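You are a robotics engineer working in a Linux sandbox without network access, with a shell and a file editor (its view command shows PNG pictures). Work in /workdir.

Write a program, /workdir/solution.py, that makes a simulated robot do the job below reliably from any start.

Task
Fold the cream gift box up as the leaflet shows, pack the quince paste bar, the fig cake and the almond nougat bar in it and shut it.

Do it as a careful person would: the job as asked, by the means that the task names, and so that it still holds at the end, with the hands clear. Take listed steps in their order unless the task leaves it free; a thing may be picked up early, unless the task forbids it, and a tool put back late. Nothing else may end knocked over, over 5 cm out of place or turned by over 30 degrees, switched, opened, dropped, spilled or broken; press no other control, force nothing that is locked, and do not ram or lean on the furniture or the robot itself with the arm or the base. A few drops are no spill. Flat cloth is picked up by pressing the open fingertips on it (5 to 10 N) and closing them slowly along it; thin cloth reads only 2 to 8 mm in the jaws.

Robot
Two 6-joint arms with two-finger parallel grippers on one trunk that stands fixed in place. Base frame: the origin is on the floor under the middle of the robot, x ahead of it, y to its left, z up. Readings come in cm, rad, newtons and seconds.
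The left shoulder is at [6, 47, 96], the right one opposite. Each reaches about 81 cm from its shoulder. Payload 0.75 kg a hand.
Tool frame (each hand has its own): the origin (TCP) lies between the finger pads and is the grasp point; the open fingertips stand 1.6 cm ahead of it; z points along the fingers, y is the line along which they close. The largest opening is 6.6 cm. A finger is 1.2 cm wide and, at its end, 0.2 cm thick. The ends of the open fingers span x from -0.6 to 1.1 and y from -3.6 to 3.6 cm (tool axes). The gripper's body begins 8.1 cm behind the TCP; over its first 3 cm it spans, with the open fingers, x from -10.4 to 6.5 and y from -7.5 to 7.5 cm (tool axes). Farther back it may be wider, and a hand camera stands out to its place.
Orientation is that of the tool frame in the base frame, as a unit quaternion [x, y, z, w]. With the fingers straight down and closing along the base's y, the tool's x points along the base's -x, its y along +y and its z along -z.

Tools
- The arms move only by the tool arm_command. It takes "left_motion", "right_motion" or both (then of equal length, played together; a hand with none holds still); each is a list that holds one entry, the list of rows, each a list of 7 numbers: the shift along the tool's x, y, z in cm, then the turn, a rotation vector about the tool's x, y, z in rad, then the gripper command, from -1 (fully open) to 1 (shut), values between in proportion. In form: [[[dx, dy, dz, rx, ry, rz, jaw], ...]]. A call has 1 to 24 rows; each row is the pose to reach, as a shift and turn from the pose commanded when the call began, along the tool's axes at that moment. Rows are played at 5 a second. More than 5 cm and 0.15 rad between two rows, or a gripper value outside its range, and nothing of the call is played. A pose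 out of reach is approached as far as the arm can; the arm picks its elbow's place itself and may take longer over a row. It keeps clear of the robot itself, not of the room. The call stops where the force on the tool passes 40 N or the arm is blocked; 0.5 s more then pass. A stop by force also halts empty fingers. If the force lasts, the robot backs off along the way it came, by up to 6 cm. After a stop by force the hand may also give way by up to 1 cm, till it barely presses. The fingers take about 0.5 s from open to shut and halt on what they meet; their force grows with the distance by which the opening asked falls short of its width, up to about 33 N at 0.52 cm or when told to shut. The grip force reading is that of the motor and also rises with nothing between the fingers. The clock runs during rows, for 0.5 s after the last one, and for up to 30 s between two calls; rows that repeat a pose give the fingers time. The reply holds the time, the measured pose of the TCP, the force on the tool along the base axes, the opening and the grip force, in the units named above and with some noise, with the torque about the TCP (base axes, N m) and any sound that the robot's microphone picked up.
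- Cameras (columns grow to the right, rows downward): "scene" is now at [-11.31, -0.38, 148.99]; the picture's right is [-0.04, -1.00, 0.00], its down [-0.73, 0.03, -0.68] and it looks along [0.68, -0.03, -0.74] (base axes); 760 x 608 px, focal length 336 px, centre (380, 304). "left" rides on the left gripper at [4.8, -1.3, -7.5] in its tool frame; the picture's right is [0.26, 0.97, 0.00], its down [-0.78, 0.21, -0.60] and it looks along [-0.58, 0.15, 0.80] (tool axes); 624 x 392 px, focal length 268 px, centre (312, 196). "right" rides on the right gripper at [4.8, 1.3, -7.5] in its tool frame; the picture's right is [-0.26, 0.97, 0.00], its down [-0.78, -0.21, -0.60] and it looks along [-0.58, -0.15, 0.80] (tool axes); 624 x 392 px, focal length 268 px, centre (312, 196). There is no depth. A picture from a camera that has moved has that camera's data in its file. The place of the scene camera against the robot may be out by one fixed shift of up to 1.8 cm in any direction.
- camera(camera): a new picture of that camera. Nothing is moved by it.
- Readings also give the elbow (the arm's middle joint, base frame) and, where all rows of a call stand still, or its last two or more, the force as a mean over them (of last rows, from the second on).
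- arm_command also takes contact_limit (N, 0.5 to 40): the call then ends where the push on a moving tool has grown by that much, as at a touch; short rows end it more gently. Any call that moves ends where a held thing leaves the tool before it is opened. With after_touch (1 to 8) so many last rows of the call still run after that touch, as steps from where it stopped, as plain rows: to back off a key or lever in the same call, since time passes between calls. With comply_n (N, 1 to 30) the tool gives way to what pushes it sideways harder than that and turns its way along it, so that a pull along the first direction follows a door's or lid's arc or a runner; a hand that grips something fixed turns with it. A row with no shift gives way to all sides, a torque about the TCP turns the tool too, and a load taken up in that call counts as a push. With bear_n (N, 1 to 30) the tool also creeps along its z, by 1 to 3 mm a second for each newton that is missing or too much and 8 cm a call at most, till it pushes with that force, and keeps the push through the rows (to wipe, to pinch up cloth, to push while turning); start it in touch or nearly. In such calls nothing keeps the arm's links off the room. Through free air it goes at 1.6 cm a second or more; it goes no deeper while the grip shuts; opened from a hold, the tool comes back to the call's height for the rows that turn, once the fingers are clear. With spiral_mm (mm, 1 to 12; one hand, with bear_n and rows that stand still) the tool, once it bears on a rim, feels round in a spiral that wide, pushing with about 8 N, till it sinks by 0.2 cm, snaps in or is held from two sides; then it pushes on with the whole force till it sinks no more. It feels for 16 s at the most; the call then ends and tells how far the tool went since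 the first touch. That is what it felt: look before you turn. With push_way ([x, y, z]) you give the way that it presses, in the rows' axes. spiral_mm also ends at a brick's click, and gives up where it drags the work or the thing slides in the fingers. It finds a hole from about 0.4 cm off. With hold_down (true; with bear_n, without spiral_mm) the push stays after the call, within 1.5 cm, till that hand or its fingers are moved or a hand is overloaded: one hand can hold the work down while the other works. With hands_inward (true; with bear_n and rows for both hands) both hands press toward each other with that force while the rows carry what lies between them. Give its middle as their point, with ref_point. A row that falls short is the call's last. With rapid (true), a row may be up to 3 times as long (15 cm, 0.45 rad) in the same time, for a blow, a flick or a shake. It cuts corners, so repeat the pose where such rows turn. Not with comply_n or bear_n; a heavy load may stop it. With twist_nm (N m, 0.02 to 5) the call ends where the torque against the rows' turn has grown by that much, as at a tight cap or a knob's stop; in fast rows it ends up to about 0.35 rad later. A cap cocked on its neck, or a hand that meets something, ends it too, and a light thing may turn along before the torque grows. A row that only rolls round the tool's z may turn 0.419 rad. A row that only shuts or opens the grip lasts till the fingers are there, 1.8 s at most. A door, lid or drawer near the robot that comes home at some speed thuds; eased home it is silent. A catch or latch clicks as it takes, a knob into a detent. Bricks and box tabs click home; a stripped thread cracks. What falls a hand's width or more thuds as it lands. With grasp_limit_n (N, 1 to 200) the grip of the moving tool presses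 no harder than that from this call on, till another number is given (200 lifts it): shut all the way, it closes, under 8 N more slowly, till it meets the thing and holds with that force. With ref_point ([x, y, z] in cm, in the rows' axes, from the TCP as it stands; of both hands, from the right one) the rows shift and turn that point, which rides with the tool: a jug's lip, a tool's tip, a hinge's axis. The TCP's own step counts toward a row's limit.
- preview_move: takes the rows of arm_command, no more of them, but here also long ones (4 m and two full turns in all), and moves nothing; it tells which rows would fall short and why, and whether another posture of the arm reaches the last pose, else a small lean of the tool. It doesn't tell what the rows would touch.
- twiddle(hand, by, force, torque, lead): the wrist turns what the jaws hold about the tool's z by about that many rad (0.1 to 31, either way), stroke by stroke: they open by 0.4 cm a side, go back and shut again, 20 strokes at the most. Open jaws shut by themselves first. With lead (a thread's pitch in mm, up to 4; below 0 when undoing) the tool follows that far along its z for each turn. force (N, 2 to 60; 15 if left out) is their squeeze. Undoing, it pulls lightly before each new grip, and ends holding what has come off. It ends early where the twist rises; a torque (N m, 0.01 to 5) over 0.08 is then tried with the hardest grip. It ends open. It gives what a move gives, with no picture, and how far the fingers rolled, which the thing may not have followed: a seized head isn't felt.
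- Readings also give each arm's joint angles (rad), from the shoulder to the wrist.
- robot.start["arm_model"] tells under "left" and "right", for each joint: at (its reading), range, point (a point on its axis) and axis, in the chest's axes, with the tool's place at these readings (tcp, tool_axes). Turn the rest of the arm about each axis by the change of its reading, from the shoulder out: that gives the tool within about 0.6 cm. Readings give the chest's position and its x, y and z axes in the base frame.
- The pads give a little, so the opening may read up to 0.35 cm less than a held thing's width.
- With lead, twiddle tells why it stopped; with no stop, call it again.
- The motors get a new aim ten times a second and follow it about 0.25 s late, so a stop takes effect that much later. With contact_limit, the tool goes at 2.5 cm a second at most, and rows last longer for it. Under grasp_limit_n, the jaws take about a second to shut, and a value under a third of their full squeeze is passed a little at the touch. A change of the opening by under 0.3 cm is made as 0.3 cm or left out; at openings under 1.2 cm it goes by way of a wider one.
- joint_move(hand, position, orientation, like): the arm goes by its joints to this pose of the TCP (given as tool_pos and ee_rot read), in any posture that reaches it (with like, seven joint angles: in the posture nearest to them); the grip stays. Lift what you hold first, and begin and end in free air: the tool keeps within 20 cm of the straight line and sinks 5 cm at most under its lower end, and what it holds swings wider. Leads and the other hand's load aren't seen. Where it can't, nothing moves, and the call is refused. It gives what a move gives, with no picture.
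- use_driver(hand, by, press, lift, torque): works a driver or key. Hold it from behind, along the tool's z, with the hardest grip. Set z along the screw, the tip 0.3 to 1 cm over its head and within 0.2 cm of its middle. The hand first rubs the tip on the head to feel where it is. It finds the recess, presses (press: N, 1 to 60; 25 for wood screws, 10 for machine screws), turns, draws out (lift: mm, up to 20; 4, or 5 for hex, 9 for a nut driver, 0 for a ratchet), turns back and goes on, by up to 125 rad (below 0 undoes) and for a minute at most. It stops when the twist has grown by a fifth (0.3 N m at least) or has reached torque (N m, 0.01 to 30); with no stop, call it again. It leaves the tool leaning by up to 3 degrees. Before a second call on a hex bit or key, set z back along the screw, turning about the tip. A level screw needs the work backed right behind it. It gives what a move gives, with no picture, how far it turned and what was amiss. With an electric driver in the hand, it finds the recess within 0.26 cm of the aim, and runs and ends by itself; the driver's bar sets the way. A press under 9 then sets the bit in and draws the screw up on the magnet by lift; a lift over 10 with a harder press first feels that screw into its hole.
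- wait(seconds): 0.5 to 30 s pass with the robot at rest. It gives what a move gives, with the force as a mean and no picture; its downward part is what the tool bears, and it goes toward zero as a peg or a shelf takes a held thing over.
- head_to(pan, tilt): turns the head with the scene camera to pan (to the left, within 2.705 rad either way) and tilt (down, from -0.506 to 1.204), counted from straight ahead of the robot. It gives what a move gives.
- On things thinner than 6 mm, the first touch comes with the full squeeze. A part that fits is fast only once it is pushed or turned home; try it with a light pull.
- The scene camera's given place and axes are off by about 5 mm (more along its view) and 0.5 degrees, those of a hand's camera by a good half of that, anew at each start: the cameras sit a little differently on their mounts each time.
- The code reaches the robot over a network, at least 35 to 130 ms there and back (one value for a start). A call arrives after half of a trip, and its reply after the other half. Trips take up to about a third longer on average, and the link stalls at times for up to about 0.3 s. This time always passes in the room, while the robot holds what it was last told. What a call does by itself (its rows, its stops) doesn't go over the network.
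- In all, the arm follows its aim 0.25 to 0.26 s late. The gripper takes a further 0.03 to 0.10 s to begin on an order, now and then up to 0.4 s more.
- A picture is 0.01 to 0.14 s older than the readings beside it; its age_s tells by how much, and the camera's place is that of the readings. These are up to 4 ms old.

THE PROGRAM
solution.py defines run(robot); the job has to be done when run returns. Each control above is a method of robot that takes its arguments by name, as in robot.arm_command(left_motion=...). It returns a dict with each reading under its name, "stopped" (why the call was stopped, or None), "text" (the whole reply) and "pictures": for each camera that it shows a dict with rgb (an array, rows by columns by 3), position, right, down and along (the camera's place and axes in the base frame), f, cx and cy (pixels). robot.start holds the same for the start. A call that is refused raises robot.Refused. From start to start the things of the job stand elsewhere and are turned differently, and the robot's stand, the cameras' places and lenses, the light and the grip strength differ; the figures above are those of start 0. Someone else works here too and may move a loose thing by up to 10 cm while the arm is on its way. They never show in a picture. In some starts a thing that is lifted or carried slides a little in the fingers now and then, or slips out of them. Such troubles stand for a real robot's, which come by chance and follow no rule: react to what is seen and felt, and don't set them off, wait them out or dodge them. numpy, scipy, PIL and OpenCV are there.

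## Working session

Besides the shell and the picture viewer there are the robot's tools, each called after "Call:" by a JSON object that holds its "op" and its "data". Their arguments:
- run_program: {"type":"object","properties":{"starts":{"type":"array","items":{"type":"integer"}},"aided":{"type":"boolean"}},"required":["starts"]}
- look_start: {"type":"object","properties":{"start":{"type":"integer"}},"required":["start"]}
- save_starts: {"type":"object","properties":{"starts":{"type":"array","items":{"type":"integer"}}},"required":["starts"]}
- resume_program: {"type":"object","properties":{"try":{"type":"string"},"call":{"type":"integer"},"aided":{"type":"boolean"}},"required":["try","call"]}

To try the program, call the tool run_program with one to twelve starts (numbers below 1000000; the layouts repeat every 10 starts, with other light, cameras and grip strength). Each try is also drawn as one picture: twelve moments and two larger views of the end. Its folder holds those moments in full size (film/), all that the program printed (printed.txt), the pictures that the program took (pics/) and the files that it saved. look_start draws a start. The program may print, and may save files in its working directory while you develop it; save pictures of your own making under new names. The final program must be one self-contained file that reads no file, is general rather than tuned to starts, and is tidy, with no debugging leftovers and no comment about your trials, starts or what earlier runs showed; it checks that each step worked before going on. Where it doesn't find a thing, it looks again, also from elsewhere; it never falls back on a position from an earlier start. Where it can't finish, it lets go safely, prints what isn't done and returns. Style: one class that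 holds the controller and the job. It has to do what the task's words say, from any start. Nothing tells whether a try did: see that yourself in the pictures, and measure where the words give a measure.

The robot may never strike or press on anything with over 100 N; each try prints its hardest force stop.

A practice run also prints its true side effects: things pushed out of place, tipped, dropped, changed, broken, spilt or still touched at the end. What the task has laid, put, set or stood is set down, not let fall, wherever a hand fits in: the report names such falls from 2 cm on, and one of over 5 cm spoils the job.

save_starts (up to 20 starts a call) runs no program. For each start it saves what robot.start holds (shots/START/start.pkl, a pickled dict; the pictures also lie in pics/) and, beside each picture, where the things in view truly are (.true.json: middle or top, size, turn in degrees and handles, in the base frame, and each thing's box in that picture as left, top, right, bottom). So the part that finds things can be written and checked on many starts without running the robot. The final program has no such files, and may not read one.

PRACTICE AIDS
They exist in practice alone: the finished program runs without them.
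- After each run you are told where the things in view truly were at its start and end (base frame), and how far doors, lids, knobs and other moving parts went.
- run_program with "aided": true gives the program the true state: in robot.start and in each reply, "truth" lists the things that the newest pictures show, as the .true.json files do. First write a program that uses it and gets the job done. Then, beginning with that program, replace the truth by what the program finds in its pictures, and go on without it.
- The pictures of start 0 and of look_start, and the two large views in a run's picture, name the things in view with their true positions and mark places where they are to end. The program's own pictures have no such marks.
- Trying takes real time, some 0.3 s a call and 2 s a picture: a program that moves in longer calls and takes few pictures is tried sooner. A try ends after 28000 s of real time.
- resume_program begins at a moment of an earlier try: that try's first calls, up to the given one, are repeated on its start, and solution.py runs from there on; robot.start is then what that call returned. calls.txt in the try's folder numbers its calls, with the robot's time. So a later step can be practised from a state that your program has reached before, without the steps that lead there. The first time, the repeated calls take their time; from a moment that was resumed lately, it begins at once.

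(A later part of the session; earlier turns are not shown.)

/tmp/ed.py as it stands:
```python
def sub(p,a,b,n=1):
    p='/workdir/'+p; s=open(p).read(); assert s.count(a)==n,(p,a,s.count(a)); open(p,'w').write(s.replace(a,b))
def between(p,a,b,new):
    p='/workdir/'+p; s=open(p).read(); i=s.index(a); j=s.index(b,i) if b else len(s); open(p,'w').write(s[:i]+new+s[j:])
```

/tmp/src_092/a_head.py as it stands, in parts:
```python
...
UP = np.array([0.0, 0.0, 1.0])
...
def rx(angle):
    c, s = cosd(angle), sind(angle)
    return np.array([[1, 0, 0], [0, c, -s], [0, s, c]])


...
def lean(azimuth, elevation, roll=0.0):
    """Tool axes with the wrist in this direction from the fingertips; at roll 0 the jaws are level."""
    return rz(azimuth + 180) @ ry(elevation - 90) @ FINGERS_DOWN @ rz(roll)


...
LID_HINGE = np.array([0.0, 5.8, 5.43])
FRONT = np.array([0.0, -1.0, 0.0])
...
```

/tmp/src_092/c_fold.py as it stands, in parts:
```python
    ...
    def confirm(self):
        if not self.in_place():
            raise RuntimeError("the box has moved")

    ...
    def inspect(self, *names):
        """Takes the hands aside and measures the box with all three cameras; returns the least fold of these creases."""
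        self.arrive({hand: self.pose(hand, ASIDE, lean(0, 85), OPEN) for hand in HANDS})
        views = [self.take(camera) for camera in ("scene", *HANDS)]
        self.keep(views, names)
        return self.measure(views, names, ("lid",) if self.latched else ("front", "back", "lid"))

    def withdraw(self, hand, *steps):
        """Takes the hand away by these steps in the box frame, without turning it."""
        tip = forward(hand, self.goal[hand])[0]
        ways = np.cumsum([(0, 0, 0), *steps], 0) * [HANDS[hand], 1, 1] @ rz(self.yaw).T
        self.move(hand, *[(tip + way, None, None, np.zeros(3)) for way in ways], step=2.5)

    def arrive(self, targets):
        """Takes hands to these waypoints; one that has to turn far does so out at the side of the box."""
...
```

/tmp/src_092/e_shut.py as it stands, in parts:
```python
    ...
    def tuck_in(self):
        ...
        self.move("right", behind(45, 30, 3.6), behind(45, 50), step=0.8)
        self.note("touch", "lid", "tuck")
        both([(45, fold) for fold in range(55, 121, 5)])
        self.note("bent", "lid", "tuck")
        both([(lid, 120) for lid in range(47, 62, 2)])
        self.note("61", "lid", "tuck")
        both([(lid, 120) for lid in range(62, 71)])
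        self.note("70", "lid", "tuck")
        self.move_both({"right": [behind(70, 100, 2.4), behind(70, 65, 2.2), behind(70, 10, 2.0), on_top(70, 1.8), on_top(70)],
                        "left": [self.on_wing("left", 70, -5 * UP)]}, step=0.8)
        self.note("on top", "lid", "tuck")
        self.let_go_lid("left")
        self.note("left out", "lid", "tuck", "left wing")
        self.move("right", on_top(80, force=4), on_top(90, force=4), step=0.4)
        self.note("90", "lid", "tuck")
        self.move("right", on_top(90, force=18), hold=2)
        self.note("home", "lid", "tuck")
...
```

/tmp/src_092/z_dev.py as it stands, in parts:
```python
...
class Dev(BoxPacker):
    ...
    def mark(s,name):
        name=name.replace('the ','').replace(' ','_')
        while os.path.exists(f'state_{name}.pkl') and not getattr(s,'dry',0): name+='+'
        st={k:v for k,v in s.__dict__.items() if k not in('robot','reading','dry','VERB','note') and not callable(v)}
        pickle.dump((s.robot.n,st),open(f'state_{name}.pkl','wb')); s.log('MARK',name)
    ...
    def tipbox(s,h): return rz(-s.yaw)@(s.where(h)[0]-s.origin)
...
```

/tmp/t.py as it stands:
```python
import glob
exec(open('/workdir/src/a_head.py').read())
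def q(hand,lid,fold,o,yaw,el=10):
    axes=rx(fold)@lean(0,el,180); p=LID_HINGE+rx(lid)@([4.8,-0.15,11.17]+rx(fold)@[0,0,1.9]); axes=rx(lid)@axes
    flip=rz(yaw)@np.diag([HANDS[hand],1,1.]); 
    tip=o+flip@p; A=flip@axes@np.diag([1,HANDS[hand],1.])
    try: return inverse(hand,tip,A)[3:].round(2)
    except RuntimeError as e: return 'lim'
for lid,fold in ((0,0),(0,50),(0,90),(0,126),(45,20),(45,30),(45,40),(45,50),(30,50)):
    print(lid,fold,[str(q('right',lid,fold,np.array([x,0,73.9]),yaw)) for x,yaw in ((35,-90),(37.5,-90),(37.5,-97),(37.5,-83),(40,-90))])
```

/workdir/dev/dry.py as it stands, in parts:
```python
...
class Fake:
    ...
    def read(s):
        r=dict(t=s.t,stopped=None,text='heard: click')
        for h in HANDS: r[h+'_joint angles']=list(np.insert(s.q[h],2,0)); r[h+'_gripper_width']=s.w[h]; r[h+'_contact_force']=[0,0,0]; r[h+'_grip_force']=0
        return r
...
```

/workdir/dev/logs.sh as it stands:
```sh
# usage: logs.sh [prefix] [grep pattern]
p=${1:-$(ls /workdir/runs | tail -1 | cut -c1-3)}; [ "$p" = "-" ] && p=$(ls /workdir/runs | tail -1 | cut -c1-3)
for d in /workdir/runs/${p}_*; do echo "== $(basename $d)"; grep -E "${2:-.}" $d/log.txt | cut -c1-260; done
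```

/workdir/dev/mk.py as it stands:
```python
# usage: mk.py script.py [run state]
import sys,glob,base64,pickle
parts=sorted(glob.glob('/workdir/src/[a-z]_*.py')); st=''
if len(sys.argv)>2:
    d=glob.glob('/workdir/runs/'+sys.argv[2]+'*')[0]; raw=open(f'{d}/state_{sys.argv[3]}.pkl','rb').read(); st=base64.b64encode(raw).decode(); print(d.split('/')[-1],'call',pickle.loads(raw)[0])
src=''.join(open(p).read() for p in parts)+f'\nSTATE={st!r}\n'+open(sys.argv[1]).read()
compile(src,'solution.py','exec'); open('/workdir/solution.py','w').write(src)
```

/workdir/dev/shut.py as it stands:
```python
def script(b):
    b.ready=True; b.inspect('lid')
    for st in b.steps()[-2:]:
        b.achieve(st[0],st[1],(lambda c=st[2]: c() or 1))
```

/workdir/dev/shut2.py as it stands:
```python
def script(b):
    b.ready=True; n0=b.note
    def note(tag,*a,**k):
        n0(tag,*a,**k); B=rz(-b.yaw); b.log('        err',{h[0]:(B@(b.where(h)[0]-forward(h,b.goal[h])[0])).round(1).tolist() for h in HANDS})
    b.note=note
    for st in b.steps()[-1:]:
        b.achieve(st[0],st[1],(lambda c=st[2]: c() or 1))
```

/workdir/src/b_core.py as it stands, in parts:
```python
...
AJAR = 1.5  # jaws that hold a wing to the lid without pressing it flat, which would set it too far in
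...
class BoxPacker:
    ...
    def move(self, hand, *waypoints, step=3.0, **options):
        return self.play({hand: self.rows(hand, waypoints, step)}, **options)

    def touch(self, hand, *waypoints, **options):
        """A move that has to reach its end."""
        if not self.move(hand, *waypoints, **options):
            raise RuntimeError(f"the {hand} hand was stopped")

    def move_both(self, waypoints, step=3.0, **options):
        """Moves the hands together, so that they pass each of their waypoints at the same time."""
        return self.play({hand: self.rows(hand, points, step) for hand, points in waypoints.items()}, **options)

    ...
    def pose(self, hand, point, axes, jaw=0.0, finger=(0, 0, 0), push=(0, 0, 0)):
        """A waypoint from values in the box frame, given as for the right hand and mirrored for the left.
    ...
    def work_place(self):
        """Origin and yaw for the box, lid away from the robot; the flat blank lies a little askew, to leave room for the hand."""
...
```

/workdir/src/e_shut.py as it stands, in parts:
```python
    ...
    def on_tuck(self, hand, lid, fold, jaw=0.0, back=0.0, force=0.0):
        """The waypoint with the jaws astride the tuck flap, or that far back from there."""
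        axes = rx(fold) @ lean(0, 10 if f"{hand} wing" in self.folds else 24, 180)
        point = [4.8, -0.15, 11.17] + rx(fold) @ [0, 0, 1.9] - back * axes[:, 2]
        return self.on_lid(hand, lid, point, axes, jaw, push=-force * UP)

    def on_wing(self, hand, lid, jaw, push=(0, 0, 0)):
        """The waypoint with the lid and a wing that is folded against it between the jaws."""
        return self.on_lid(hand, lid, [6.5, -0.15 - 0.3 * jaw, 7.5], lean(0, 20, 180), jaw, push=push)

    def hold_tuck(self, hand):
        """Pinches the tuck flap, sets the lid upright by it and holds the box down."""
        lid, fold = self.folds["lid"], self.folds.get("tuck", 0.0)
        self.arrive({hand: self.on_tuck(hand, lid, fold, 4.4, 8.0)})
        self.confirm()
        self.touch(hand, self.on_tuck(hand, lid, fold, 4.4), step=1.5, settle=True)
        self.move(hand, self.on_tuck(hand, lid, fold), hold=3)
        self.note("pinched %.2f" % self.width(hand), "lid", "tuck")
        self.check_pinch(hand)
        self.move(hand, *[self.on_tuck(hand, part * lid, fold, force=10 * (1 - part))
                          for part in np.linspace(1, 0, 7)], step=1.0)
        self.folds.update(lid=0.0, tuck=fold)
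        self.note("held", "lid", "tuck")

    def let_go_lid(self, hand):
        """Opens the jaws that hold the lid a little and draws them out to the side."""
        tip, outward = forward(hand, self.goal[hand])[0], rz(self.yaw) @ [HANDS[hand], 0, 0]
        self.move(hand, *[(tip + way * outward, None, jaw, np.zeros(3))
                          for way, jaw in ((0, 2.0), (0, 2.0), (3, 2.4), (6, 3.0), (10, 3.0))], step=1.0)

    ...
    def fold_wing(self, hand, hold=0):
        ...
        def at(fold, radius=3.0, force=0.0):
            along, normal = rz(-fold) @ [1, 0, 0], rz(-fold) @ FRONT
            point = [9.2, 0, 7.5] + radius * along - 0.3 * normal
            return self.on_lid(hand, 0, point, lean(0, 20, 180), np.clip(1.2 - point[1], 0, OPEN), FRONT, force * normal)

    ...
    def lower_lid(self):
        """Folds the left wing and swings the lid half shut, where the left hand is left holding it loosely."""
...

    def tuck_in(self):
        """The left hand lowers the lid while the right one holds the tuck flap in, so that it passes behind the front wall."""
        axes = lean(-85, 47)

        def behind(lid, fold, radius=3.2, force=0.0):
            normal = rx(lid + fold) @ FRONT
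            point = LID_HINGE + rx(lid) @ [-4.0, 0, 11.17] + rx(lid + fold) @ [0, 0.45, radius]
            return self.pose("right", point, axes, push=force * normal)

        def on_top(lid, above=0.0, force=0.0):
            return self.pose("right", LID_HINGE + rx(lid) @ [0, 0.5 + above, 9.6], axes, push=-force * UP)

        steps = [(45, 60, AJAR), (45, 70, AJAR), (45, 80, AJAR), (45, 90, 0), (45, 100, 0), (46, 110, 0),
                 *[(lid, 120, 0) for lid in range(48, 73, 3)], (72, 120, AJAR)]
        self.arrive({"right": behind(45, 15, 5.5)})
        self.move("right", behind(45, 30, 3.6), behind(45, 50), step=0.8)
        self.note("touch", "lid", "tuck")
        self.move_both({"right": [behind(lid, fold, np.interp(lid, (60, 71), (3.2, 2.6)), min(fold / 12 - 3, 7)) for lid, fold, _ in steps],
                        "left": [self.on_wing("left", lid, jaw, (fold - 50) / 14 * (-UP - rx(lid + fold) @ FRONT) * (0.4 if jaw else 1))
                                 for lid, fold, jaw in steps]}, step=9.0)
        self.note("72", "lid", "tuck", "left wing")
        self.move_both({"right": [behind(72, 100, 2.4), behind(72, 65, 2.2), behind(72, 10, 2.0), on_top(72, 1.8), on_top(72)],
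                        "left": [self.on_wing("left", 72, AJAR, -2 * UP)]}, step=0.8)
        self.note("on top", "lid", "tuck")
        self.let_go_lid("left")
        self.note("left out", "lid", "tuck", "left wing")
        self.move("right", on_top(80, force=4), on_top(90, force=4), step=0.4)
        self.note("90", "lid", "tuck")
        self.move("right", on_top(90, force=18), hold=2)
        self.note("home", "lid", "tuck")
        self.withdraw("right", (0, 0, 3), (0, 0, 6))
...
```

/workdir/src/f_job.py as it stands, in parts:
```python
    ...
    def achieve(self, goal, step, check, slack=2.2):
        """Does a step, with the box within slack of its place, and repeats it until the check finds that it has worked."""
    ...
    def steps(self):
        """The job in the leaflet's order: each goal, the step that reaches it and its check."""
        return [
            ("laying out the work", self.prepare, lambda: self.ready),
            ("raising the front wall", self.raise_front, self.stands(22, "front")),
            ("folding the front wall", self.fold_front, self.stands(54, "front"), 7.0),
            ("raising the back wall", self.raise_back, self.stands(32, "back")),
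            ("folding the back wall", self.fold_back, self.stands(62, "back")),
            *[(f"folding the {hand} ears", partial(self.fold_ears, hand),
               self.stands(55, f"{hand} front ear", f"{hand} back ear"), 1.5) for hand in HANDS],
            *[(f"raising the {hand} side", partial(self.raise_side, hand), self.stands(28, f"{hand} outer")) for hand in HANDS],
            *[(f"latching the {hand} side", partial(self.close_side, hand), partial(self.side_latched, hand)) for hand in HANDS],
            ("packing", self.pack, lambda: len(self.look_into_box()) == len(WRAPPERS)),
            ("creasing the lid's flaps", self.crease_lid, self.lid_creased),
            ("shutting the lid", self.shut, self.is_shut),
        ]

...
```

```bash
cd /workdir && cat > /tmp/e.py <<'EOF'
exec(open('/tmp/ed.py').read())
p='src/e_shut.py'
sub(p,'lean(0, 10 if f"{hand} wing" in self.folds else 24, 180)','lean(0, 18, 180)')
sub(p,'rx(fold) @ [0, 0, 1.9]','rx(fold) @ [0, 0, 2.2]')
sub(p,'4.4, 8.0)','4.0, 8.0)'); sub(p,'fold, 4.4), step','fold, 4.0), step')
sub(p,'[6.5, -0.15 - 0.3 * jaw, 7.5], lean(0, 20, 180)','[6.5, -0.15 - 0.3 * jaw, 7.9], lean(5, 20, 180)')
sub(p,'point = [9.2, 0, 7.5] + radius','point = [9.2, 0, 7.9] + radius')
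sub(p,'range(48, 73, 3)], (72, 120, AJAR)]','range(47, 72, 3)], (71, 120, AJAR)]')
sub(p,'behind(72, 100, 2.4), behind(72, 65, 2.2), behind(72, 10, 2.0), on_top(72, 1.8), on_top(72)','behind(70, 100, 2.4), behind(70, 65, 2.2), behind(70, 10, 2.0), on_top(70, 1.8), on_top(70)')
sub(p,'self.on_wing("left", 72, AJAR, -2 * UP)','self.on_wing("left", 71, AJAR, -2 * UP)')
sub(p,'''"""Pinches the tuck flap, sets the lid upright by it and holds the box down."""''','''"""Pinches the tuck flap, sets the lid upright and the box in its place by it, and holds the box down."""''')
sub(p,'''        self.move(hand, *[self.on_tuck(hand, part * lid, fold, force=10 * (1 - part))
                          for part in np.linspace(1, 0, 7)], step=1.0)
''','''        self.move(hand, *[self.on_tuck(hand, part * lid, fold, force=3) for part in np.linspace(1, 0, 7)], step=1.0)
        self.origin, self.yaw = self.work_place()
        self.move(hand, self.on_tuck(hand, 0, fold), self.on_tuck(hand, 0, fold, force=10), step=0.7)
''')
sub('src/f_job.py','self.crease_lid, self.lid_creased)','self.crease_lid, self.lid_creased, 4.0)')
sub('src/f_job.py','self.shut, self.is_shut)','self.shut, self.is_shut, 9.0)')
EOF
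python3 /tmp/e.py; python3 dev/mk.py dev/shut.py 084_start37 packing; FAR=62.5 sh dev/d.sh | cut -c1-250; sed -i 's/el=10/el=18/' /tmp/t.py; python3 /tmp/t.py | tail -3;  python3 dev/mk.py dev/shut2.py 094_start37 "creasing_lid's_flaps"
```

```text
084_start37 call 488
dry ok, calls 127 time 155
fold_wing/hold_tuck L.f-|tuck:-0.9 L.f+|tuck:-0.8 R.f+|tuck:-0.7 R.f-|tuck:0.3
crease_lid/fold_wing L.f-|tuck:-0.9 L.f+|tuck:0.6 R.f-|right wing:-0.3 R.f+|right wing:-0.5 R.f+|lid:-0.6 R.f-|lid:0.2
fold_wing/follow L.f-|tuck:-0.9 R.f-|right wing:0.4 L.f+|tuck:0.6 R.f+|right wing:0.5 R.f+|lid:0.5 R.f+|tuck:-0.7 R.f-|tuck:0.3 L.f+|left wing:0.4 L.f-|left wing:0.5 L.f-|lid:0.5
crease_lid/let_go_lid R.f-|right wing:-0.6 R.f+|lid:0.3 R.f+|right wing:0.4 R.f+|tuck:0.8 L.f-|tuck:0.3
crease_lid/crease_tuck L.f-|tuck:-0.6 L.f+|tuck:0.6 L.f+|left wing:0.6
hold_tuck/touch R.f-|right wing:0.1
lower_lid/fold_wing R.f+|tuck:-0.7 R.f-|tuck:0.3 L.f+|left wing:-0.3 L.f-|left wing:-0.5 L.f-|lid:-0.6 L.f+|lid:0.2
shut/lower_lid L.f-|left wing:-0.7 L.f-|lid:-0.7 L.f+|left wing:-0.7 R.f+|tuck:-0.5 L.f-|tuck:0.5 R.f-|tuck:0.8
lower_lid/let_go_lid R.f+|tuck:0.4 R.f-|right wing:0.5
shut/tuck_in R.f-|tuck:-1.1 R.f+|tuck:-1.1 L.f+|left wing:-0.7 L.f-|lid:-0.7 L.f-|left wing:-0.7 L.f-|tuck:0.6 L.f+|left top:0.1 L.f+|left outer:0.1 L.f+|left inner:0.2 L.f+|left front ear:0.6
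tuck_in/let_go_lid L.f-|left wing:-0.7 L.f+|left outer:-0.1 L.f+|left top:-0.1 L.f+|left inner:0.0 L.f+|left wing:0.1 L.f+|left front ear:0.4
tuck_in/withdraw R.f-|tuck:-1.0 R.f+|tuck:-0.9
45 40 ['[ 2.73  1.35 -1.4 ]', '[ 2.66  1.31 -1.37]', '[ 2.9   1.31 -1.43]', '[ 2.43  1.31 -1.29]', '[ 2.6   1.28 -1.33]']
45 50 ['[ 2.74  1.44 -1.59]', '[ 2.67  1.4  -1.55]', '[ 2.91  1.4  -1.61]', '[ 2.45  1.39 -1.48]', '[ 2.61  1.36 -1.52]']
30 50 ['[ 2.65  1.23 -1.25]', '[ 2.58  1.2  -1.21]', '[ 2.82  1.19 -1.3 ]', '[ 2.36  1.21 -1.11]', '[ 2.52  1.17 -1.16]']
094_start37 call 534
```

Call:
{"op": "resume_program", "data": {"try": "094_start37", "call": 534, "aided": true}}

```text
start 37: the program ran to its end; ended at 902 s after 57 calls; force stops 0; side effects: none; picture: runs/097_start37/film.png
truly, at the start (base frame, cm): cream gift box middle [37.3, -10.1, 74.1], turned -60.0 degrees; quince paste bar middle [36.7, 33.9, 75.0], turned -105.0 degrees; cream gift box inside top [37.7, -9.9, 74.3], turned -60.0 degrees; fig cake middle [46.9, 31.6, 75.0], turned 27.0 degrees; almond nougat bar middle [30.0, -37.4, 75.0], turned -171.0 degrees; cream gift box front wall middle [30.1, -14.3, 74.1], turned to 0.0 degrees (shut 90.0, open 0.0); cream gift box right front ear middle [36.4, -25.0, 74.1], turned to -0.0 degrees (shut 90.0, open 0.0); cream gift box left front ear middle [23.9, -3.4, 74.1], turned to -0.0 degrees (shut 90.0, open 0.0); cream gift box back wall middle [44.6, -5.8, 74.1], turned to -0.0 degrees (shut 90.0, open 0.0); cream gift box right outer wall middle [43.8, -21.3, 74.1], turned to -0.0 degrees (shut 90.0, open 0.0); cream gift box left outer wall middle [30.8, 1.2, 74.1], turned to -0.0 degrees (shut 90.0, open 0.0); cream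 gift box left inner wall middle [27.8, 6.3, 74.1], turned to 0.0 degrees (shut 90.0, open 0.0); cream gift box right wall top middle [45.3, -23.9, 74.1], turned to 0.0 degrees (shut 90.0, open 0.0); cream gift box left wall top middle [29.3, 3.8, 74.1], turned to 0.0 degrees (shut 90.0, open 0.0); cream gift box right back ear middle [50.7, -16.7, 74.1], turned to 0.0 degrees (shut 90.0, open 0.0); cream gift box left back ear middle [38.2, 4.9, 74.1], turned to 0.0 degrees (shut 90.0, open 0.0)
truly, at the end (base frame, cm): almond nougat bar middle [39.7, -4.2, 75.3], turned -174.0 degrees; cream gift box left wall top middle [38.5, 10.9, 79.4], turned to 93.5 degrees (shut 90.0, open 0.0); cream gift box right wall top middle [40.9, -9.0, 79.4], turned to 92.8 degrees (shut 90.0, open 0.0); cream gift box left outer wall middle [38.5, 11.3, 76.8], turned to 89.5 degrees (shut 90.0, open 0.0); cream gift box left lid wing middle [38.5, 9.8, 77.8], turned to 97.5 degrees (shut 90.0, open 0.0); cream gift box left inner wall middle [38.6, 10.5, 76.8], turned to 85.7 degrees (shut 90.0, open 0.0); cream gift box right outer wall middle [41.0, -9.3, 76.8], turned to 89.5 degrees (shut 90.0, open 0.0); cream gift box right lid wing middle [40.7, -8.0, 77.8], turned to 95.2 degrees (shut 90.0, open 0.0); cream gift box right inner wall middle [40.9, -8.6, 76.8], turned to 86.4 degrees (shut 90.0, open 0.0); cream gift box lid middle [39.8, 1.0, 79.7], turned to 86.8 degrees (shut 90.0, open 0.0); cream gift box tuck flap middle [34.3, 0.3, 77.6], turned to 92.5 degrees (shut 90.0, open 0.0); cream gift box front wall middle [34.0, 0.3, 76.8], turned to 89.3 degrees (shut 90.0, open 0.0); cream gift box back wall middle [45.4, 1.7, 76.8], turned to 91.0 degrees (shut 90.0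, open 0.0)
truly, parts that move: cream gift box front wall turns from 90 (shut) to 0 (open) degrees: 0 at the start, 0 to 90.5 on the way, 89.3 at the end; cream gift box right front ear turns from 90 (shut) to 0 (open) degrees: -0 at the start, -0 to 89.5 on the way, 89.5 at the end; cream gift box left front ear turns from 90 (shut) to 0 (open) degrees: -0 at the start, -0 to 89.6 on the way, 89.5 at the end; cream gift box back wall turns from 90 (shut) to 0 (open) degrees: -0 at the start, -0 to 91.5 on the way, 91 at the end; cream gift box right outer wall turns from 90 (shut) to 0 (open) degrees: -0 at the start, -0 to 89.5 on the way, 89.5 at the end; cream gift box left outer wall turns from 90 (shut) to 0 (open) degrees: -0 at the start, -0 to 90.1 on the way, 89.5 at the end; cream gift box left inner wall turns from 90 (shut) to 0 (open) degrees: 0 at the start, 0 to 85.7 on the way, 85.7 at the end; cream gift box right wall top turns from 90 (shut) to 0 (open) degrees: 0 at the start, 0 to 92.9 on the way, 92.8 at the end
```

```bash
cd /workdir && sh dev/logs.sh - | tail -n +2 | awk '/^#[0-9]+ [0-9]+s +err/{sub(/^#[0-9]+ [0-9]+s +/," ");printf "%s",$0;next}{printf "\n%s",$0}' | cut -c1-230
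```

```text
#542 825s    pinched 0.19 lid:6 tuck:52 box [37.9, -0.4, 74.1] -93.0 F [2 3 0] [ 4 -1  3] err {'l': [-0.0, 0.0, 0.2], 'r': [-0.0, 0.5, 0.1]}
#545 829s    held lid:0 tuck:52 box [38.0, 0.3, 74.2] -90.0 F [ 2  2 -2] [ 3 -3 14] err {'l': [-0.0, 0.0, 0.3], 'r': [0.1, 0.3, 0.1]}
#561 853s    136 lid:0 Lwing:140 box [37.9, 0.4, 74.2] -89.0 F [-4 -7  3] [ 5  0 12] err {'l': [-0.2, 0.6, 0.0], 'r': [-0.0, 0.3, 0.0]}
#564 858s    half 1.49 lid:41 tuck:51 Lwing:157 Rwing:95 box [38.1, 0.5, 74.1] -90.0 F [0 1 3] [1 0 6] err {'l': [-0.4, 0.3, 0.0], 'r': [-0.1, 0.2, 0.1]}
#566 861s    right out lid:41 Lwing:156 Rwing:95 tuck:51 box [38.1, 0.5, 74.1] -90.0 F [0 1 4] [-2  2 -7] err {'l': [-0.3, 0.3, 0.1], 'r': [-0.3, 0.1, 0.2]}
#566 861s MARK half
#572 873s    touch lid:41 tuck:55 box [38.1, 0.5, 74.1] -90.0 F [0 1 4] [-1 -1  3] err {'l': [-0.4, 0.2, -0.0], 'r': [0.0, 0.1, -0.1]}
#574 877s    72 lid:71 tuck:103 Lwing:159 box [39.7, 1.0, 74.1] -83.0 F [-3  2  5] [ 0 -5  3] err {'l': [-0.5, 0.4, -0.0], 'r': [0.1, 0.7, 0.2]}
#576 882s    on top lid:69 tuck:102 box [39.7, 1.0, 74.1] -83.0 F [-2 -1  7] [-1  0  3] err {'l': [-0.5, 0.4, 0.1], 'r': [0.0, 0.2, -0.0]}
#578 885s    left out lid:68 tuck:102 Lwing:98 box [39.7, 1.0, 74.1] -83.0 F [ 1  3 -7] [0 0 3] err {'l': [-0.0, 0.2, 0.3], 'r': [0.0, 0.1, -0.1]}
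#580 887s    90 lid:86 tuck:93 box [39.7, 1.0, 74.1] -83.0 F [ 1  3 -7] [-2  1  4] err {'l': [-0.0, 0.1, 0.3], 'r': [0.2, 0.0, -0.5]}
#582 889s    home lid:87 tuck:92 box [39.7, 1.0, 74.1] -83.0 F [ 1  2 -7] [-2  0  3] err {'l': [-0.0, 0.1, 0.4], 'r': [1.3, -0.7, -2.9]}
#584 892s    free lid:87 tuck:92 Lwing:98 Rwing:95 box [39.7, 1.0, 74.1] -83.0 F [ 1  2 -6] [-2  0 -4] err {'l': [-0.0, 0.1, 0.4], 'r': [0.1, -0.2, -0.3]}
#591 901s    INSPECT at [39.   0.6] err [-0.66 -0.4 ] -1.4 front:88/89 back:88/91 lid:98/87 tuck:85/92
#591 901s MARK shutting_lid
```

```bash
cd /workdir && cat > /tmp/e.py <<'EOF'
exec(open('/tmp/ed.py').read())
p='src/e_shut.py'
between(p,'    def tuck_in(self):',None,'''    def on_top(self, lid, above=0.0, force=0.0):
        """The right hand's waypoint with its fingertips on the outside of the lid."""
        return self.pose("right", LID_HINGE + rx(lid) @ [-1.0, 0.5 + above, 8.6], lean(-85, 47), push=-force * UP)

    def tuck_in(self):
        """The left hand lowers the lid while the right one holds the tuck flap in, so that it passes behind the front wall.

        This goes in one quick stroke, since the left hand has to press its wing flat for as long as it lasts.
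        """
        def behind(lid, fold, radius, force=0.0):
            point = LID_HINGE + rx(lid) @ [-6.3, 0, 11.17] + rx(lid + fold) @ [0, 0.45, radius]
            return self.pose("right", point, lean(-85, 47), push=force * rx(lid + fold) @ FRONT)

        self.arrive({"right": behind(45, 15, 5.5)})
        self.touch("right", behind(45, 30, 3.6), behind(45, 55, 3.2), step=0.8)
        self.note("touch", "lid", "tuck")
        stroke = {"left": [], "right": []}
        for lid, fold in [(45, fold) for fold in range(65, 116, 10)] + [(lid, 122) for lid in range(47, 72, 3)]:
            force = min(fold / 12 - 3, 7)
            stroke["right"].append(behind(lid, fold, np.interp(lid, (60, 71), (3.2, 2.6)), force))
            stroke["left"].append(self.on_wing("left", lid, AJAR * (fold < 70), -0.7 * force * (UP + rx(lid + fold) @ FRONT)))
        stroke["left"].append(self.on_wing("left", 71, AJAR, -2 * UP - 3 * rx(193) @ FRONT))
        self.move_both(stroke, step=9.0)
        self.note("71", "lid", "tuck", "left wing")
        self.move_both({"right": [behind(70, 100, 2.4), behind(70, 65, 2.2), behind(70, 10, 2.0), self.on_top(70, 1.8), self.on_top(71)],
                        "left": [self.on_wing("left", 71, AJAR, -2 * UP)]}, step=0.8)
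        self.note("on top", "lid", "tuck")
        self.let_go_lid("left")
        self.note("left out", "lid", "tuck", "left wing")
        self.move("right", self.on_top(80, force=4), self.on_top(90, force=5), step=0.4)
        self.note("90", "lid", "tuck")
        self.withdraw("right", (0, 0, 3), (0, 0, 6))
        self.withdraw("left", (4, 0, 8))
        self.folds.update(lid=90.0, tuck=90.0)
        self.note("free", "lid", "tuck", "left wing", "right wing")

    def shut(self):
        self.lower_lid()
        self.mark("half")
        self.tuck_in()

    def press_lid(self):
        self.arrive({"right": self.on_top(90, 6.0)})
        self.confirm()
        self.touch("right", self.on_top(90, 2.0), step=1.5, settle=True)
        self.touch("right", self.on_top(90, force=4), self.on_top(90, force=18), step=0.5, hold=2)
        self.note(f"home {self.tipbox('right')}", "lid", "tuck")
        self.withdraw("right", (0, 0, 3), (0, 0, 6))

    def is_shut(self):
        self.inspect("lid", "tuck")
        return self.folds["lid"] > 78 and self.folds["tuck"] > 76
''')
sub('src/f_job.py','self.shut, self.is_shut, 9.0),\n','self.shut, self.is_shut, 9.0),\n            ("pressing the lid home", self.press_lid, self.is_shut, np.inf),\n')
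EOF
python3 /tmp/e.py; sed -i 's/steps()\[-1:\]/steps()[-2:]/' dev/shut2.py; sed -i 's/steps()\[-2:\]/steps()[-3:]/' dev/shut.py;  python3 dev/mk.py dev/shut2.py 094_start37 "creasing_lid's_flaps"; FAR=62.5 sh dev/d.sh | cut -c1-250 | tail -8; cat > dev/l2.sh <<'EOF'
sh /workdir/dev/logs.sh ${1:--} | awk '/^#[0-9]+ [0-9]+s +err/{sub(/^#[0-9]+ [0-9]+s +/," ");printf "%s",$0;next}{printf "\n%s",$0}' | cut -c1-230 | grep -E "${2:-.}"
EOF
```

```text
094_start37 call 534
shut/lower_lid L.f-|left wing:-0.7 L.f-|lid:-0.7 L.f+|left wing:-0.7 R.f+|tuck:-0.5 L.f-|tuck:0.5
lower_lid/let_go_lid R.f+|tuck:0.3 R.f-|right wing:0.6
tuck_in/touch R.f-|tuck:-0.3 R.f+|tuck:-0.3
shut/tuck_in L.f-|lid:-0.6 L.f+|left wing:-0.6 R.f-|tuck:-1.2 L.f-|left wing:-0.7 R.f+|tuck:-1.2 L.f+|lid:0.1 L.f+|left top:0.1 L.f+|left outer:0.1 L.f+|left inner:0.2 L.f+|left front ear:0.6
tuck_in/let_go_lid L.f-|left wing:-0.7 L.f+|left outer:-0.1 L.f+|left top:-0.1 L.f+|left inner:0.0 L.f+|left wing:0.1 L.f+|left front ear:0.4
tuck_in/withdraw R.f-|tuck:-1.1 R.f+|tuck:-0.9
press_lid/touch R.f-|lid:-0.1 R.f+|lid:-0.1 R.f+|tuck:0.7 R.f-|tuck:0.8
press_lid/withdraw R.f+|lid:-0.1 R.f-|lid:-0.1 R.f+|tuck:0.7 R.f-|tuck:0.8
```

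Call:
{"op": "resume_program", "data": {"try": "094_start37", "call": 534, "aided": true}}

```text
start 37: the program ran to its end; ended at 921 s after 69 calls; force stops 0; side effects: none; picture: runs/098_start37/film.png
truly, at the start (base frame, cm): cream gift box middle [37.3, -10.1, 74.1], turned -60.0 degrees; quince paste bar middle [36.7, 33.9, 75.0], turned -105.0 degrees; cream gift box inside top [37.7, -9.9, 74.3], turned -60.0 degrees; fig cake middle [46.9, 31.6, 75.0], turned 27.0 degrees; almond nougat bar middle [30.0, -37.4, 75.0], turned -171.0 degrees; cream gift box front wall middle [30.1, -14.3, 74.1], turned to 0.0 degrees (shut 90.0, open 0.0); cream gift box right front ear middle [36.4, -25.0, 74.1], turned to -0.0 degrees (shut 90.0, open 0.0); cream gift box left front ear middle [23.9, -3.4, 74.1], turned to -0.0 degrees (shut 90.0, open 0.0); cream gift box back wall middle [44.6, -5.8, 74.1], turned to -0.0 degrees (shut 90.0, open 0.0); cream gift box right outer wall middle [43.8, -21.3, 74.1], turned to -0.0 degrees (shut 90.0, open 0.0); cream gift box left outer wall middle [30.8, 1.2, 74.1], turned to -0.0 degrees (shut 90.0, open 0.0); cream gift box left inner wall middle [27.8, 6.3, 74.1], turned to 0.0 degrees (shut 90.0, open 0.0); cream gift box right wall top middle [45.3, -23.9, 74.1], turned to 0.0 degrees (shut 90.0, open 0.0); cream gift box left wall top middle [29.3, 3.8, 74.1], turned to 0.0 degrees (shut 90.0, open 0.0); cream gift box right back ear middle [50.7, -16.7, 74.1], turned to 0.0 degrees (shut 90.0, open 0.0); cream gift box left back ear middle [38.2, 4.9, 74.1], turned to 0.0 degrees (shut 90.0, open 0.0)
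truly, at the end (base frame, cm): cream gift box right wall top middle [38.7, -9.5, 79.4], turned to 92.8 degrees (shut 90.0, open 0.0); cream gift box left wall top middle [38.8, 10.6, 79.4], turned to 93.5 degrees (shut 90.0, open 0.0); cream gift box right outer wall middle [38.7, -9.8, 76.8], turned to 89.5 degrees (shut 90.0, open 0.0); cream gift box left outer wall middle [38.8, 10.9, 76.8], turned to 89.5 degrees (shut 90.0, open 0.0); cream gift box right inner wall middle [38.7, -9.1, 76.8], turned to 86.4 degrees (shut 90.0, open 0.0); cream gift box left inner wall middle [38.8, 10.2, 76.8], turned to 85.7 degrees (shut 90.0, open 0.0); cream gift box right lid wing middle [38.7, -8.5, 77.3], turned to 95.2 degrees (shut 90.0, open 0.0); cream gift box left lid wing middle [38.7, 9.4, 77.3], turned to 98.5 degrees (shut 90.0, open 0.0); cream gift box lid middle [38.8, 0.5, 79.2], turned to 91.0 degrees (shut 90.0, open 0.0); cream gift box front wall middle [32.9, 0.5, 76.8], turned to 89.1 degrees (shut 90.0, open 0.0); cream gift box tuck flap middle [33.2, 0.5, 76.7], turned to 88.5 degrees (shut 90.0, open 0.0); cream gift box back wall middle [44.4, 0.5, 76.8], turned to 91.4 degrees (shut 90.0, open 0.0)
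truly, parts that move: cream gift box front wall turns from 90 (shut) to 0 (open) degrees: 0 at the start, 0 to 90.5 on the way, 89.1 at the end; cream gift box right front ear turns from 90 (shut) to 0 (open) degrees: -0 at the start, -0 to 89.5 on the way, 89.5 at the end; cream gift box left front ear turns from 90 (shut) to 0 (open) degrees: -0 at the start, -0 to 89.5 on the way, 89.5 at the end; cream gift box back wall turns from 90 (shut) to 0 (open) degrees: -0 at the start, -0 to 91.5 on the way, 91.4 at the end; cream gift box right outer wall turns from 90 (shut) to 0 (open) degrees: -0 at the start, -0 to 89.5 on the way, 89.5 at the end; cream gift box left outer wall turns from 90 (shut) to 0 (open) degrees: -0 at the start, -0 to 89.5 on the way, 89.5 at the end; cream gift box left inner wall turns from 90 (shut) to 0 (open) degrees: 0 at the start, 0 to 85.7 on the way, 85.7 at the end; cream gift box right wall top turns from 90 (shut) to 0 (open) degrees: 0 at the start, 0 to 92.9 on the way, 92.8 at the end
```

```bash
cd /workdir && sh dev/l2.sh
```

```text
== 098_start37
#542 825s    pinched 0.19 lid:6 tuck:52 box [37.9, -0.3, 74.1] -93.0 F [2 3 0] [3 0 2] err {'l': [-0.0, 0.0, 0.2], 'r': [-0.0, 0.4, 0.2]}
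#545 829s    held lid:0 tuck:51 box [38.1, 0.4, 74.2] -90.0 F [ 2  2 -2] [ 4 -3 13] err {'l': [-0.0, 0.0, 0.3], 'r': [0.1, 0.3, 0.1]}
#561 852s    136 lid:0 Lwing:139 box [38.0, 0.5, 74.2] -89.0 F [-5 -6  2] [ 3  0 12] err {'l': [-0.2, 0.4, -0.1], 'r': [-0.0, 0.3, 0.1]}
#564 858s    half 1.49 lid:42 tuck:51 Lwing:158 Rwing:95 box [38.2, 0.6, 74.1] -90.0 F [-1  1  4] [0 0 4] err {'l': [-0.3, 0.2, -0.0], 'r': [-0.1, 0.1, 0.1]}
#566 861s    right out lid:41 Lwing:157 Rwing:95 tuck:51 box [38.2, 0.6, 74.1] -90.0 F [0 0 4] [-2  2 -8] err {'l': [-0.4, 0.3, 0.0], 'r': [-0.3, -0.0, 0.3]}
#566 861s MARK half
#572 873s    touch lid:41 tuck:59 box [38.2, 0.6, 74.1] -90.0 F [-1  0  4] [-1 -1  4] err {'l': [-0.4, 0.3, 0.0], 'r': [-0.1, 0.1, -0.1]}
#574 877s    71 lid:70 tuck:113 Lwing:158 box [38.6, 0.5, 74.1] -90.0 F [0 4 5] [ 1 -4  2] err {'l': [-0.4, 0.4, 0.1], 'r': [-0.1, 0.3, 0.2]}
#576 882s    on top lid:70 tuck:102 box [38.8, 0.5, 74.1] -90.0 F [-2 -1  3] [-1  0  4] err {'l': [-0.4, 0.5, -0.0], 'r': [-0.1, 0.3, 0.2]}
#578 885s    left out lid:70 tuck:102 Lwing:98 box [38.7, 0.5, 74.1] -90.0 F [ 1  3 -7] [-1  1  4] err {'l': [0.0, 0.2, 0.3], 'r': [0.0, 0.2, 0.0]}
#580 887s    90 lid:91 tuck:89 box [38.7, 0.5, 74.1] -90.0 F [ 1  2 -7] [0 1 4] err {'l': [0.0, 0.1, 0.3], 'r': [0.2, 0.2, -0.5]}
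#583 890s    free lid:91 tuck:89 Lwing:98 Rwing:95 box [38.7, 0.5, 74.1] -90.0 F [ 0  4 -6] [ 0  1 -4] err {'l': [0.0, 0.1, 0.3], 'r': [-0.0, 0.1, -0.2]}
#589 899s    INSPECT at [38.   0.3] err [-0.67 -0.2 ] -0.5 front:88/89 back:88/91 lid:96/91 tuck:85/89
#589 899s MARK shutting_lid
#596 911s    home [-0.76 -2.89  5.43] lid:91 tuck:88 box [38.7, 0.5, 74.1] -90.0 F [ 1  3 -1] [ 0  0 19] err {'l': [0.0, 0.1, 0.3], 'r': [0.2, -0.1, -0.5]}
#603 920s    INSPECT at [38.   0.2] err [-0.66 -0.32] -0.5 front:88/89 back:88/91 lid:93/91 tuck:83/88
#603 920s MARK pressing_lid_home
```

```bash
cd /workdir && mkdir -p /tmp/src_098 && cp src/*.py /tmp/src_098/ && cat > dev/shut3.py <<'EOF'
def script(b):
    b.ready=True; b.done=[]
    for st in b.steps()[-2:]:
        b.achieve(*st)
EOF
python3 dev/mk.py dev/shut3.py 094_start37 shutting_lid
```

```text
094_start37 call 595
```

Call:
{"op": "resume_program", "data": {"try": "094_start37", "call": 595, "aided": true}}

```text
start 37: the program ran to its end; ended at 1014 s after 68 calls; force stops 0; side effects: none; picture: runs/099_start37/film.png
truly, at the start (base frame, cm): cream gift box middle [37.3, -10.1, 74.1], turned -60.0 degrees; quince paste bar middle [36.7, 33.9, 75.0], turned -105.0 degrees; cream gift box inside top [37.7, -9.9, 74.3], turned -60.0 degrees; fig cake middle [46.9, 31.6, 75.0], turned 27.0 degrees; almond nougat bar middle [30.0, -37.4, 75.0], turned -171.0 degrees; cream gift box front wall middle [30.1, -14.3, 74.1], turned to 0.0 degrees (shut 90.0, open 0.0); cream gift box right front ear middle [36.4, -25.0, 74.1], turned to -0.0 degrees (shut 90.0, open 0.0); cream gift box left front ear middle [23.9, -3.4, 74.1], turned to -0.0 degrees (shut 90.0, open 0.0); cream gift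 box back wall middle [44.6, -5.8, 74.1], turned to -0.0 degrees (shut 90.0, open 0.0); cream gift box right outer wall middle [43.8, -21.3, 74.1], turned to -0.0 degrees (shut 90.0, open 0.0); cream gift box left outer wall middle [30.8, 1.2, 74.1], turned to -0.0 degrees (shut 90.0, open 0.0); cream gift box left inner wall middle [27.8, 6.3, 74.1], turned to 0.0 degrees (shut 90.0, open 0.0); cream gift box right wall top middle [45.3, -23.9, 74.1], turned to 0.0 degrees (shut 90.0, open 0.0); cream gift box left wall top middle [29.3, 3.8, 74.1], turned to 0.0 degrees (shut 90.0, open 0.0); cream gift box right back ear middle [50.7, -16.7, 74.1], turned to 0.0 degrees (shut 90.0, open 0.0); cream gift box left back ear middle [38.2, 4.9, 74.1], turned to 0.0 degrees (shut 90.0, open 0.0)
truly, at the end (base frame, cm): cream gift box left wall top middle [39.2, 9.9, 79.4], turned to 93.4 degrees (shut 90.0, open 0.0); cream gift box right wall top middle [39.6, -10.1, 79.4], turned to 92.8 degrees (shut 90.0, open 0.0); cream gift box left outer wall middle [39.2, 10.3, 76.8], turned to 89.5 degrees (shut 90.0, open 0.0); cream gift box right outer wall middle [39.6, -10.4, 76.8], turned to 89.5 degrees (shut 90.0, open 0.0); cream gift box right lid wing middle [39.5, -9.1, 77.4], turned to 95.2 degrees (shut 90.0, open 0.0); cream gift box left inner wall middle [39.2, 9.5, 76.8], turned to 85.8 degrees (shut 90.0, open 0.0); cream gift box right inner wall middle [39.6, -9.7, 76.8], turned to 86.4 degrees (shut 90.0, open 0.0); cream gift box left lid wing middle [39.2, 8.7, 77.5], turned to 100.9 degrees (shut 90.0, open 0.0); cream gift box lid middle [39.5, -0.1, 79.4], turned to 89.8 degrees (shut 90.0, open 0.0); cream gift box tuck flap middle [33.9, -0.2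, 77.0], turned to 89.8 degrees (shut 90.0, open 0.0); cream gift box front wall middle [33.6, -0.2, 76.8], turned to 89.3 degrees (shut 90.0, open 0.0); cream gift box back wall middle [45.1, 0.0, 76.8], turned to 91.1 degrees (shut 90.0, open 0.0)
truly, parts that move: cream gift box front wall turns from 90 (shut) to 0 (open) degrees: 0 at the start, 0 to 91.5 on the way, 89.3 at the end; cream gift box right front ear turns from 90 (shut) to 0 (open) degrees: -0 at the start, -0 to 89.5 on the way, 89.5 at the end; cream gift box left front ear turns from 90 (shut) to 0 (open) degrees: -0 at the start, -0 to 90 on the way, 89.5 at the end; cream gift box back wall turns from 90 (shut) to 0 (open) degrees: -0 at the start, -0 to 91.5 on the way, 91.1 at the end; cream gift box right outer wall turns from 90 (shut) to 0 (open) degrees: -0 at the start, -0 to 89.5 on the way, 89.5 at the end; cream gift box left outer wall turns from 90 (shut) to 0 (open) degrees: -0 at the start, -0 to 90.5 on the way, 89.5 at the end; cream gift box left inner wall turns from 90 (shut) to 0 (open) degrees: 0 at the start, 0 to 85.8 on the way, 85.8 at the end; cream gift box right wall top turns from 90 (shut) to 0 (open) degrees: 0 at the start, 0 to 92.9 on the way, 92.8 at the end
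```

```bash
cd /workdir && sh dev/l2.sh
```

```text
== 099_start37
#602 916s    pinched 0.19 lid:39 tuck:71 box [40.1, -0.3, 74.1] -77.0 F [ 1  1 -2] [ 2 -4  4]
#605 921s    held lid:23 tuck:50 box [41.7, 0.2, 74.2] -87.0 F [ 1  0 -1] [0 2 1]
#621 945s    136 lid:26 Lwing:140 box [41.9, 0.3, 74.2] -87.0 F [-4 -6  3] [1 0 3]
#624 950s    half 1.34 lid:48 tuck:64 Lwing:157 Rwing:95 box [39.5, -0.3, 74.3] -89.0 tilt 1 F [0 1 6] [ 4 -2  3]
#626 954s    right out lid:50 Lwing:158 Rwing:95 tuck:63 box [39.5, -0.2, 74.1] -89.0 F [0 1 3] [-1  2 -7]
#626 954s MARK half
#632 966s    touch lid:52 tuck:63 box [39.5, -0.2, 74.1] -89.0 F [0 0 4] [-1  0  3]
#634 970s    71 lid:73 tuck:101 Lwing:153 box [39.4, -0.1, 74.1] -89.0 F [-3  1  8] [ 0 -4  3]
#636 975s    on top lid:73 tuck:101 box [39.4, -0.1, 74.1] -89.0 F [-2 -1  7] [0 0 3]
#638 978s    left out lid:73 tuck:101 Lwing:101 box [39.4, -0.1, 74.1] -89.0 F [ 1  1 -7] [0 0 3]
#640 980s    90 lid:90 tuck:89 box [39.4, -0.1, 74.1] -89.0 F [ 0  2 -6] [-2  0  4]
#643 984s    free lid:90 tuck:89 Lwing:101 Rwing:95 box [39.4, -0.1, 74.1] -89.0 F [ 1  3 -6] [-5  2 -4]
#649 992s    INSPECT at [38.7 -0.3] err [-0.73 -0.23] -0.7 front:88/89 back:88/91 lid:94/90 tuck:84/89
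#649 992s MARK shutting_lid
#656 1005s    home [-0.74 -2.93  5.35] lid:91 tuck:88 box [39.4, -0.1, 74.1] -89.0 F [2 3 0] [ 2  0 19]
#663 1014s    INSPECT at [38.7 -0.3] err [-0.72 -0.22] -0.5 front:88/89 back:88/91 lid:92/90 tuck:83/90
#663 1014s MARK pressing_lid_home
```

```bash
cd /workdir && ls && ls src dev && wc -l src/*.py && cat dev/final.py
```

```text
dev
pics
runs
shots
solution.py
src
start0
v
dev:
base.py
base2.py
d.sh
dat.py
dry.py
e1.py
e2.py
e3.py
e4.py
e4b.py
e5.py
e6.py
e7.py
e8.py
edge.py
end.py
final.py
fing.pkl
fold.py
full.py
geo.py
geo2.py
hand.py
i2.py
insp.py
l2.sh
last.sh
left.py
lint.py
logs.sh
mk.py
mont.py
off.py
ov.py
p1.py
p2.py
p3.py
pk.py
pk2.py
pk3.py
pk4.py
pk5.py
rest.py
s1.py
s10.py
s11.py
s12.py
s13.py
s14.py
s15.py
s16.py
s17.py
s18.py
s19.py
s2.py
s20.py
s21.py
s22.py
s23.py
s24.py
s25.py
s26.py
s27.py
s3.py
s4.py
s5.py
s6.py
s7.py
s8.py
s9.py
sc.py
scan.py
scan2.py
shut.py
shut2.py
shut3.py
side.py
stiff.py
t1.py
t10.py
t11.py
t12.py
t13.py
t14.py
t2.py
t3.py
t4.py
t5.py
t6.py
t7.py
t8.py
t9.py
tips.py
tr.py
vis0.py
z.py

src:
a_head.py
b_core.py
c_fold.py
d_pack.py
e_shut.py
f_job.py
z_dev.py
  389 src/a_head.py
  441 src/b_core.py
  413 src/c_fold.py
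  180 src/d_pack.py
  137 src/e_shut.py
   75 src/f_job.py
  109 src/z_dev.py
 1744 total
# builds the final solution.py from src/ without the development hooks
import glob,re,ast
src=''.join(open(p).read() for p in sorted(glob.glob('/workdir/src/[a-y]_*.py')))
out=[]
for l in src.split('\n'):
    if re.match(r'\s*self\.(note|mark|keep|report)\(',l) or re.match(r'\s*self\.bare =',l): continue
    if re.match(r'\s*names = \[f"\{hand\} \{part\}"',l): continue
    out.append(l)
s='\n'.join(out).rstrip()+'\n\n\ndef run(robot):\n    BoxPacker(robot).do_job()\n'
s=s.replace('"""\n\n        def ','"""\n        def ')
compile(s,'solution.py','exec'); open('/workdir/solution.py','w').write(s)
```

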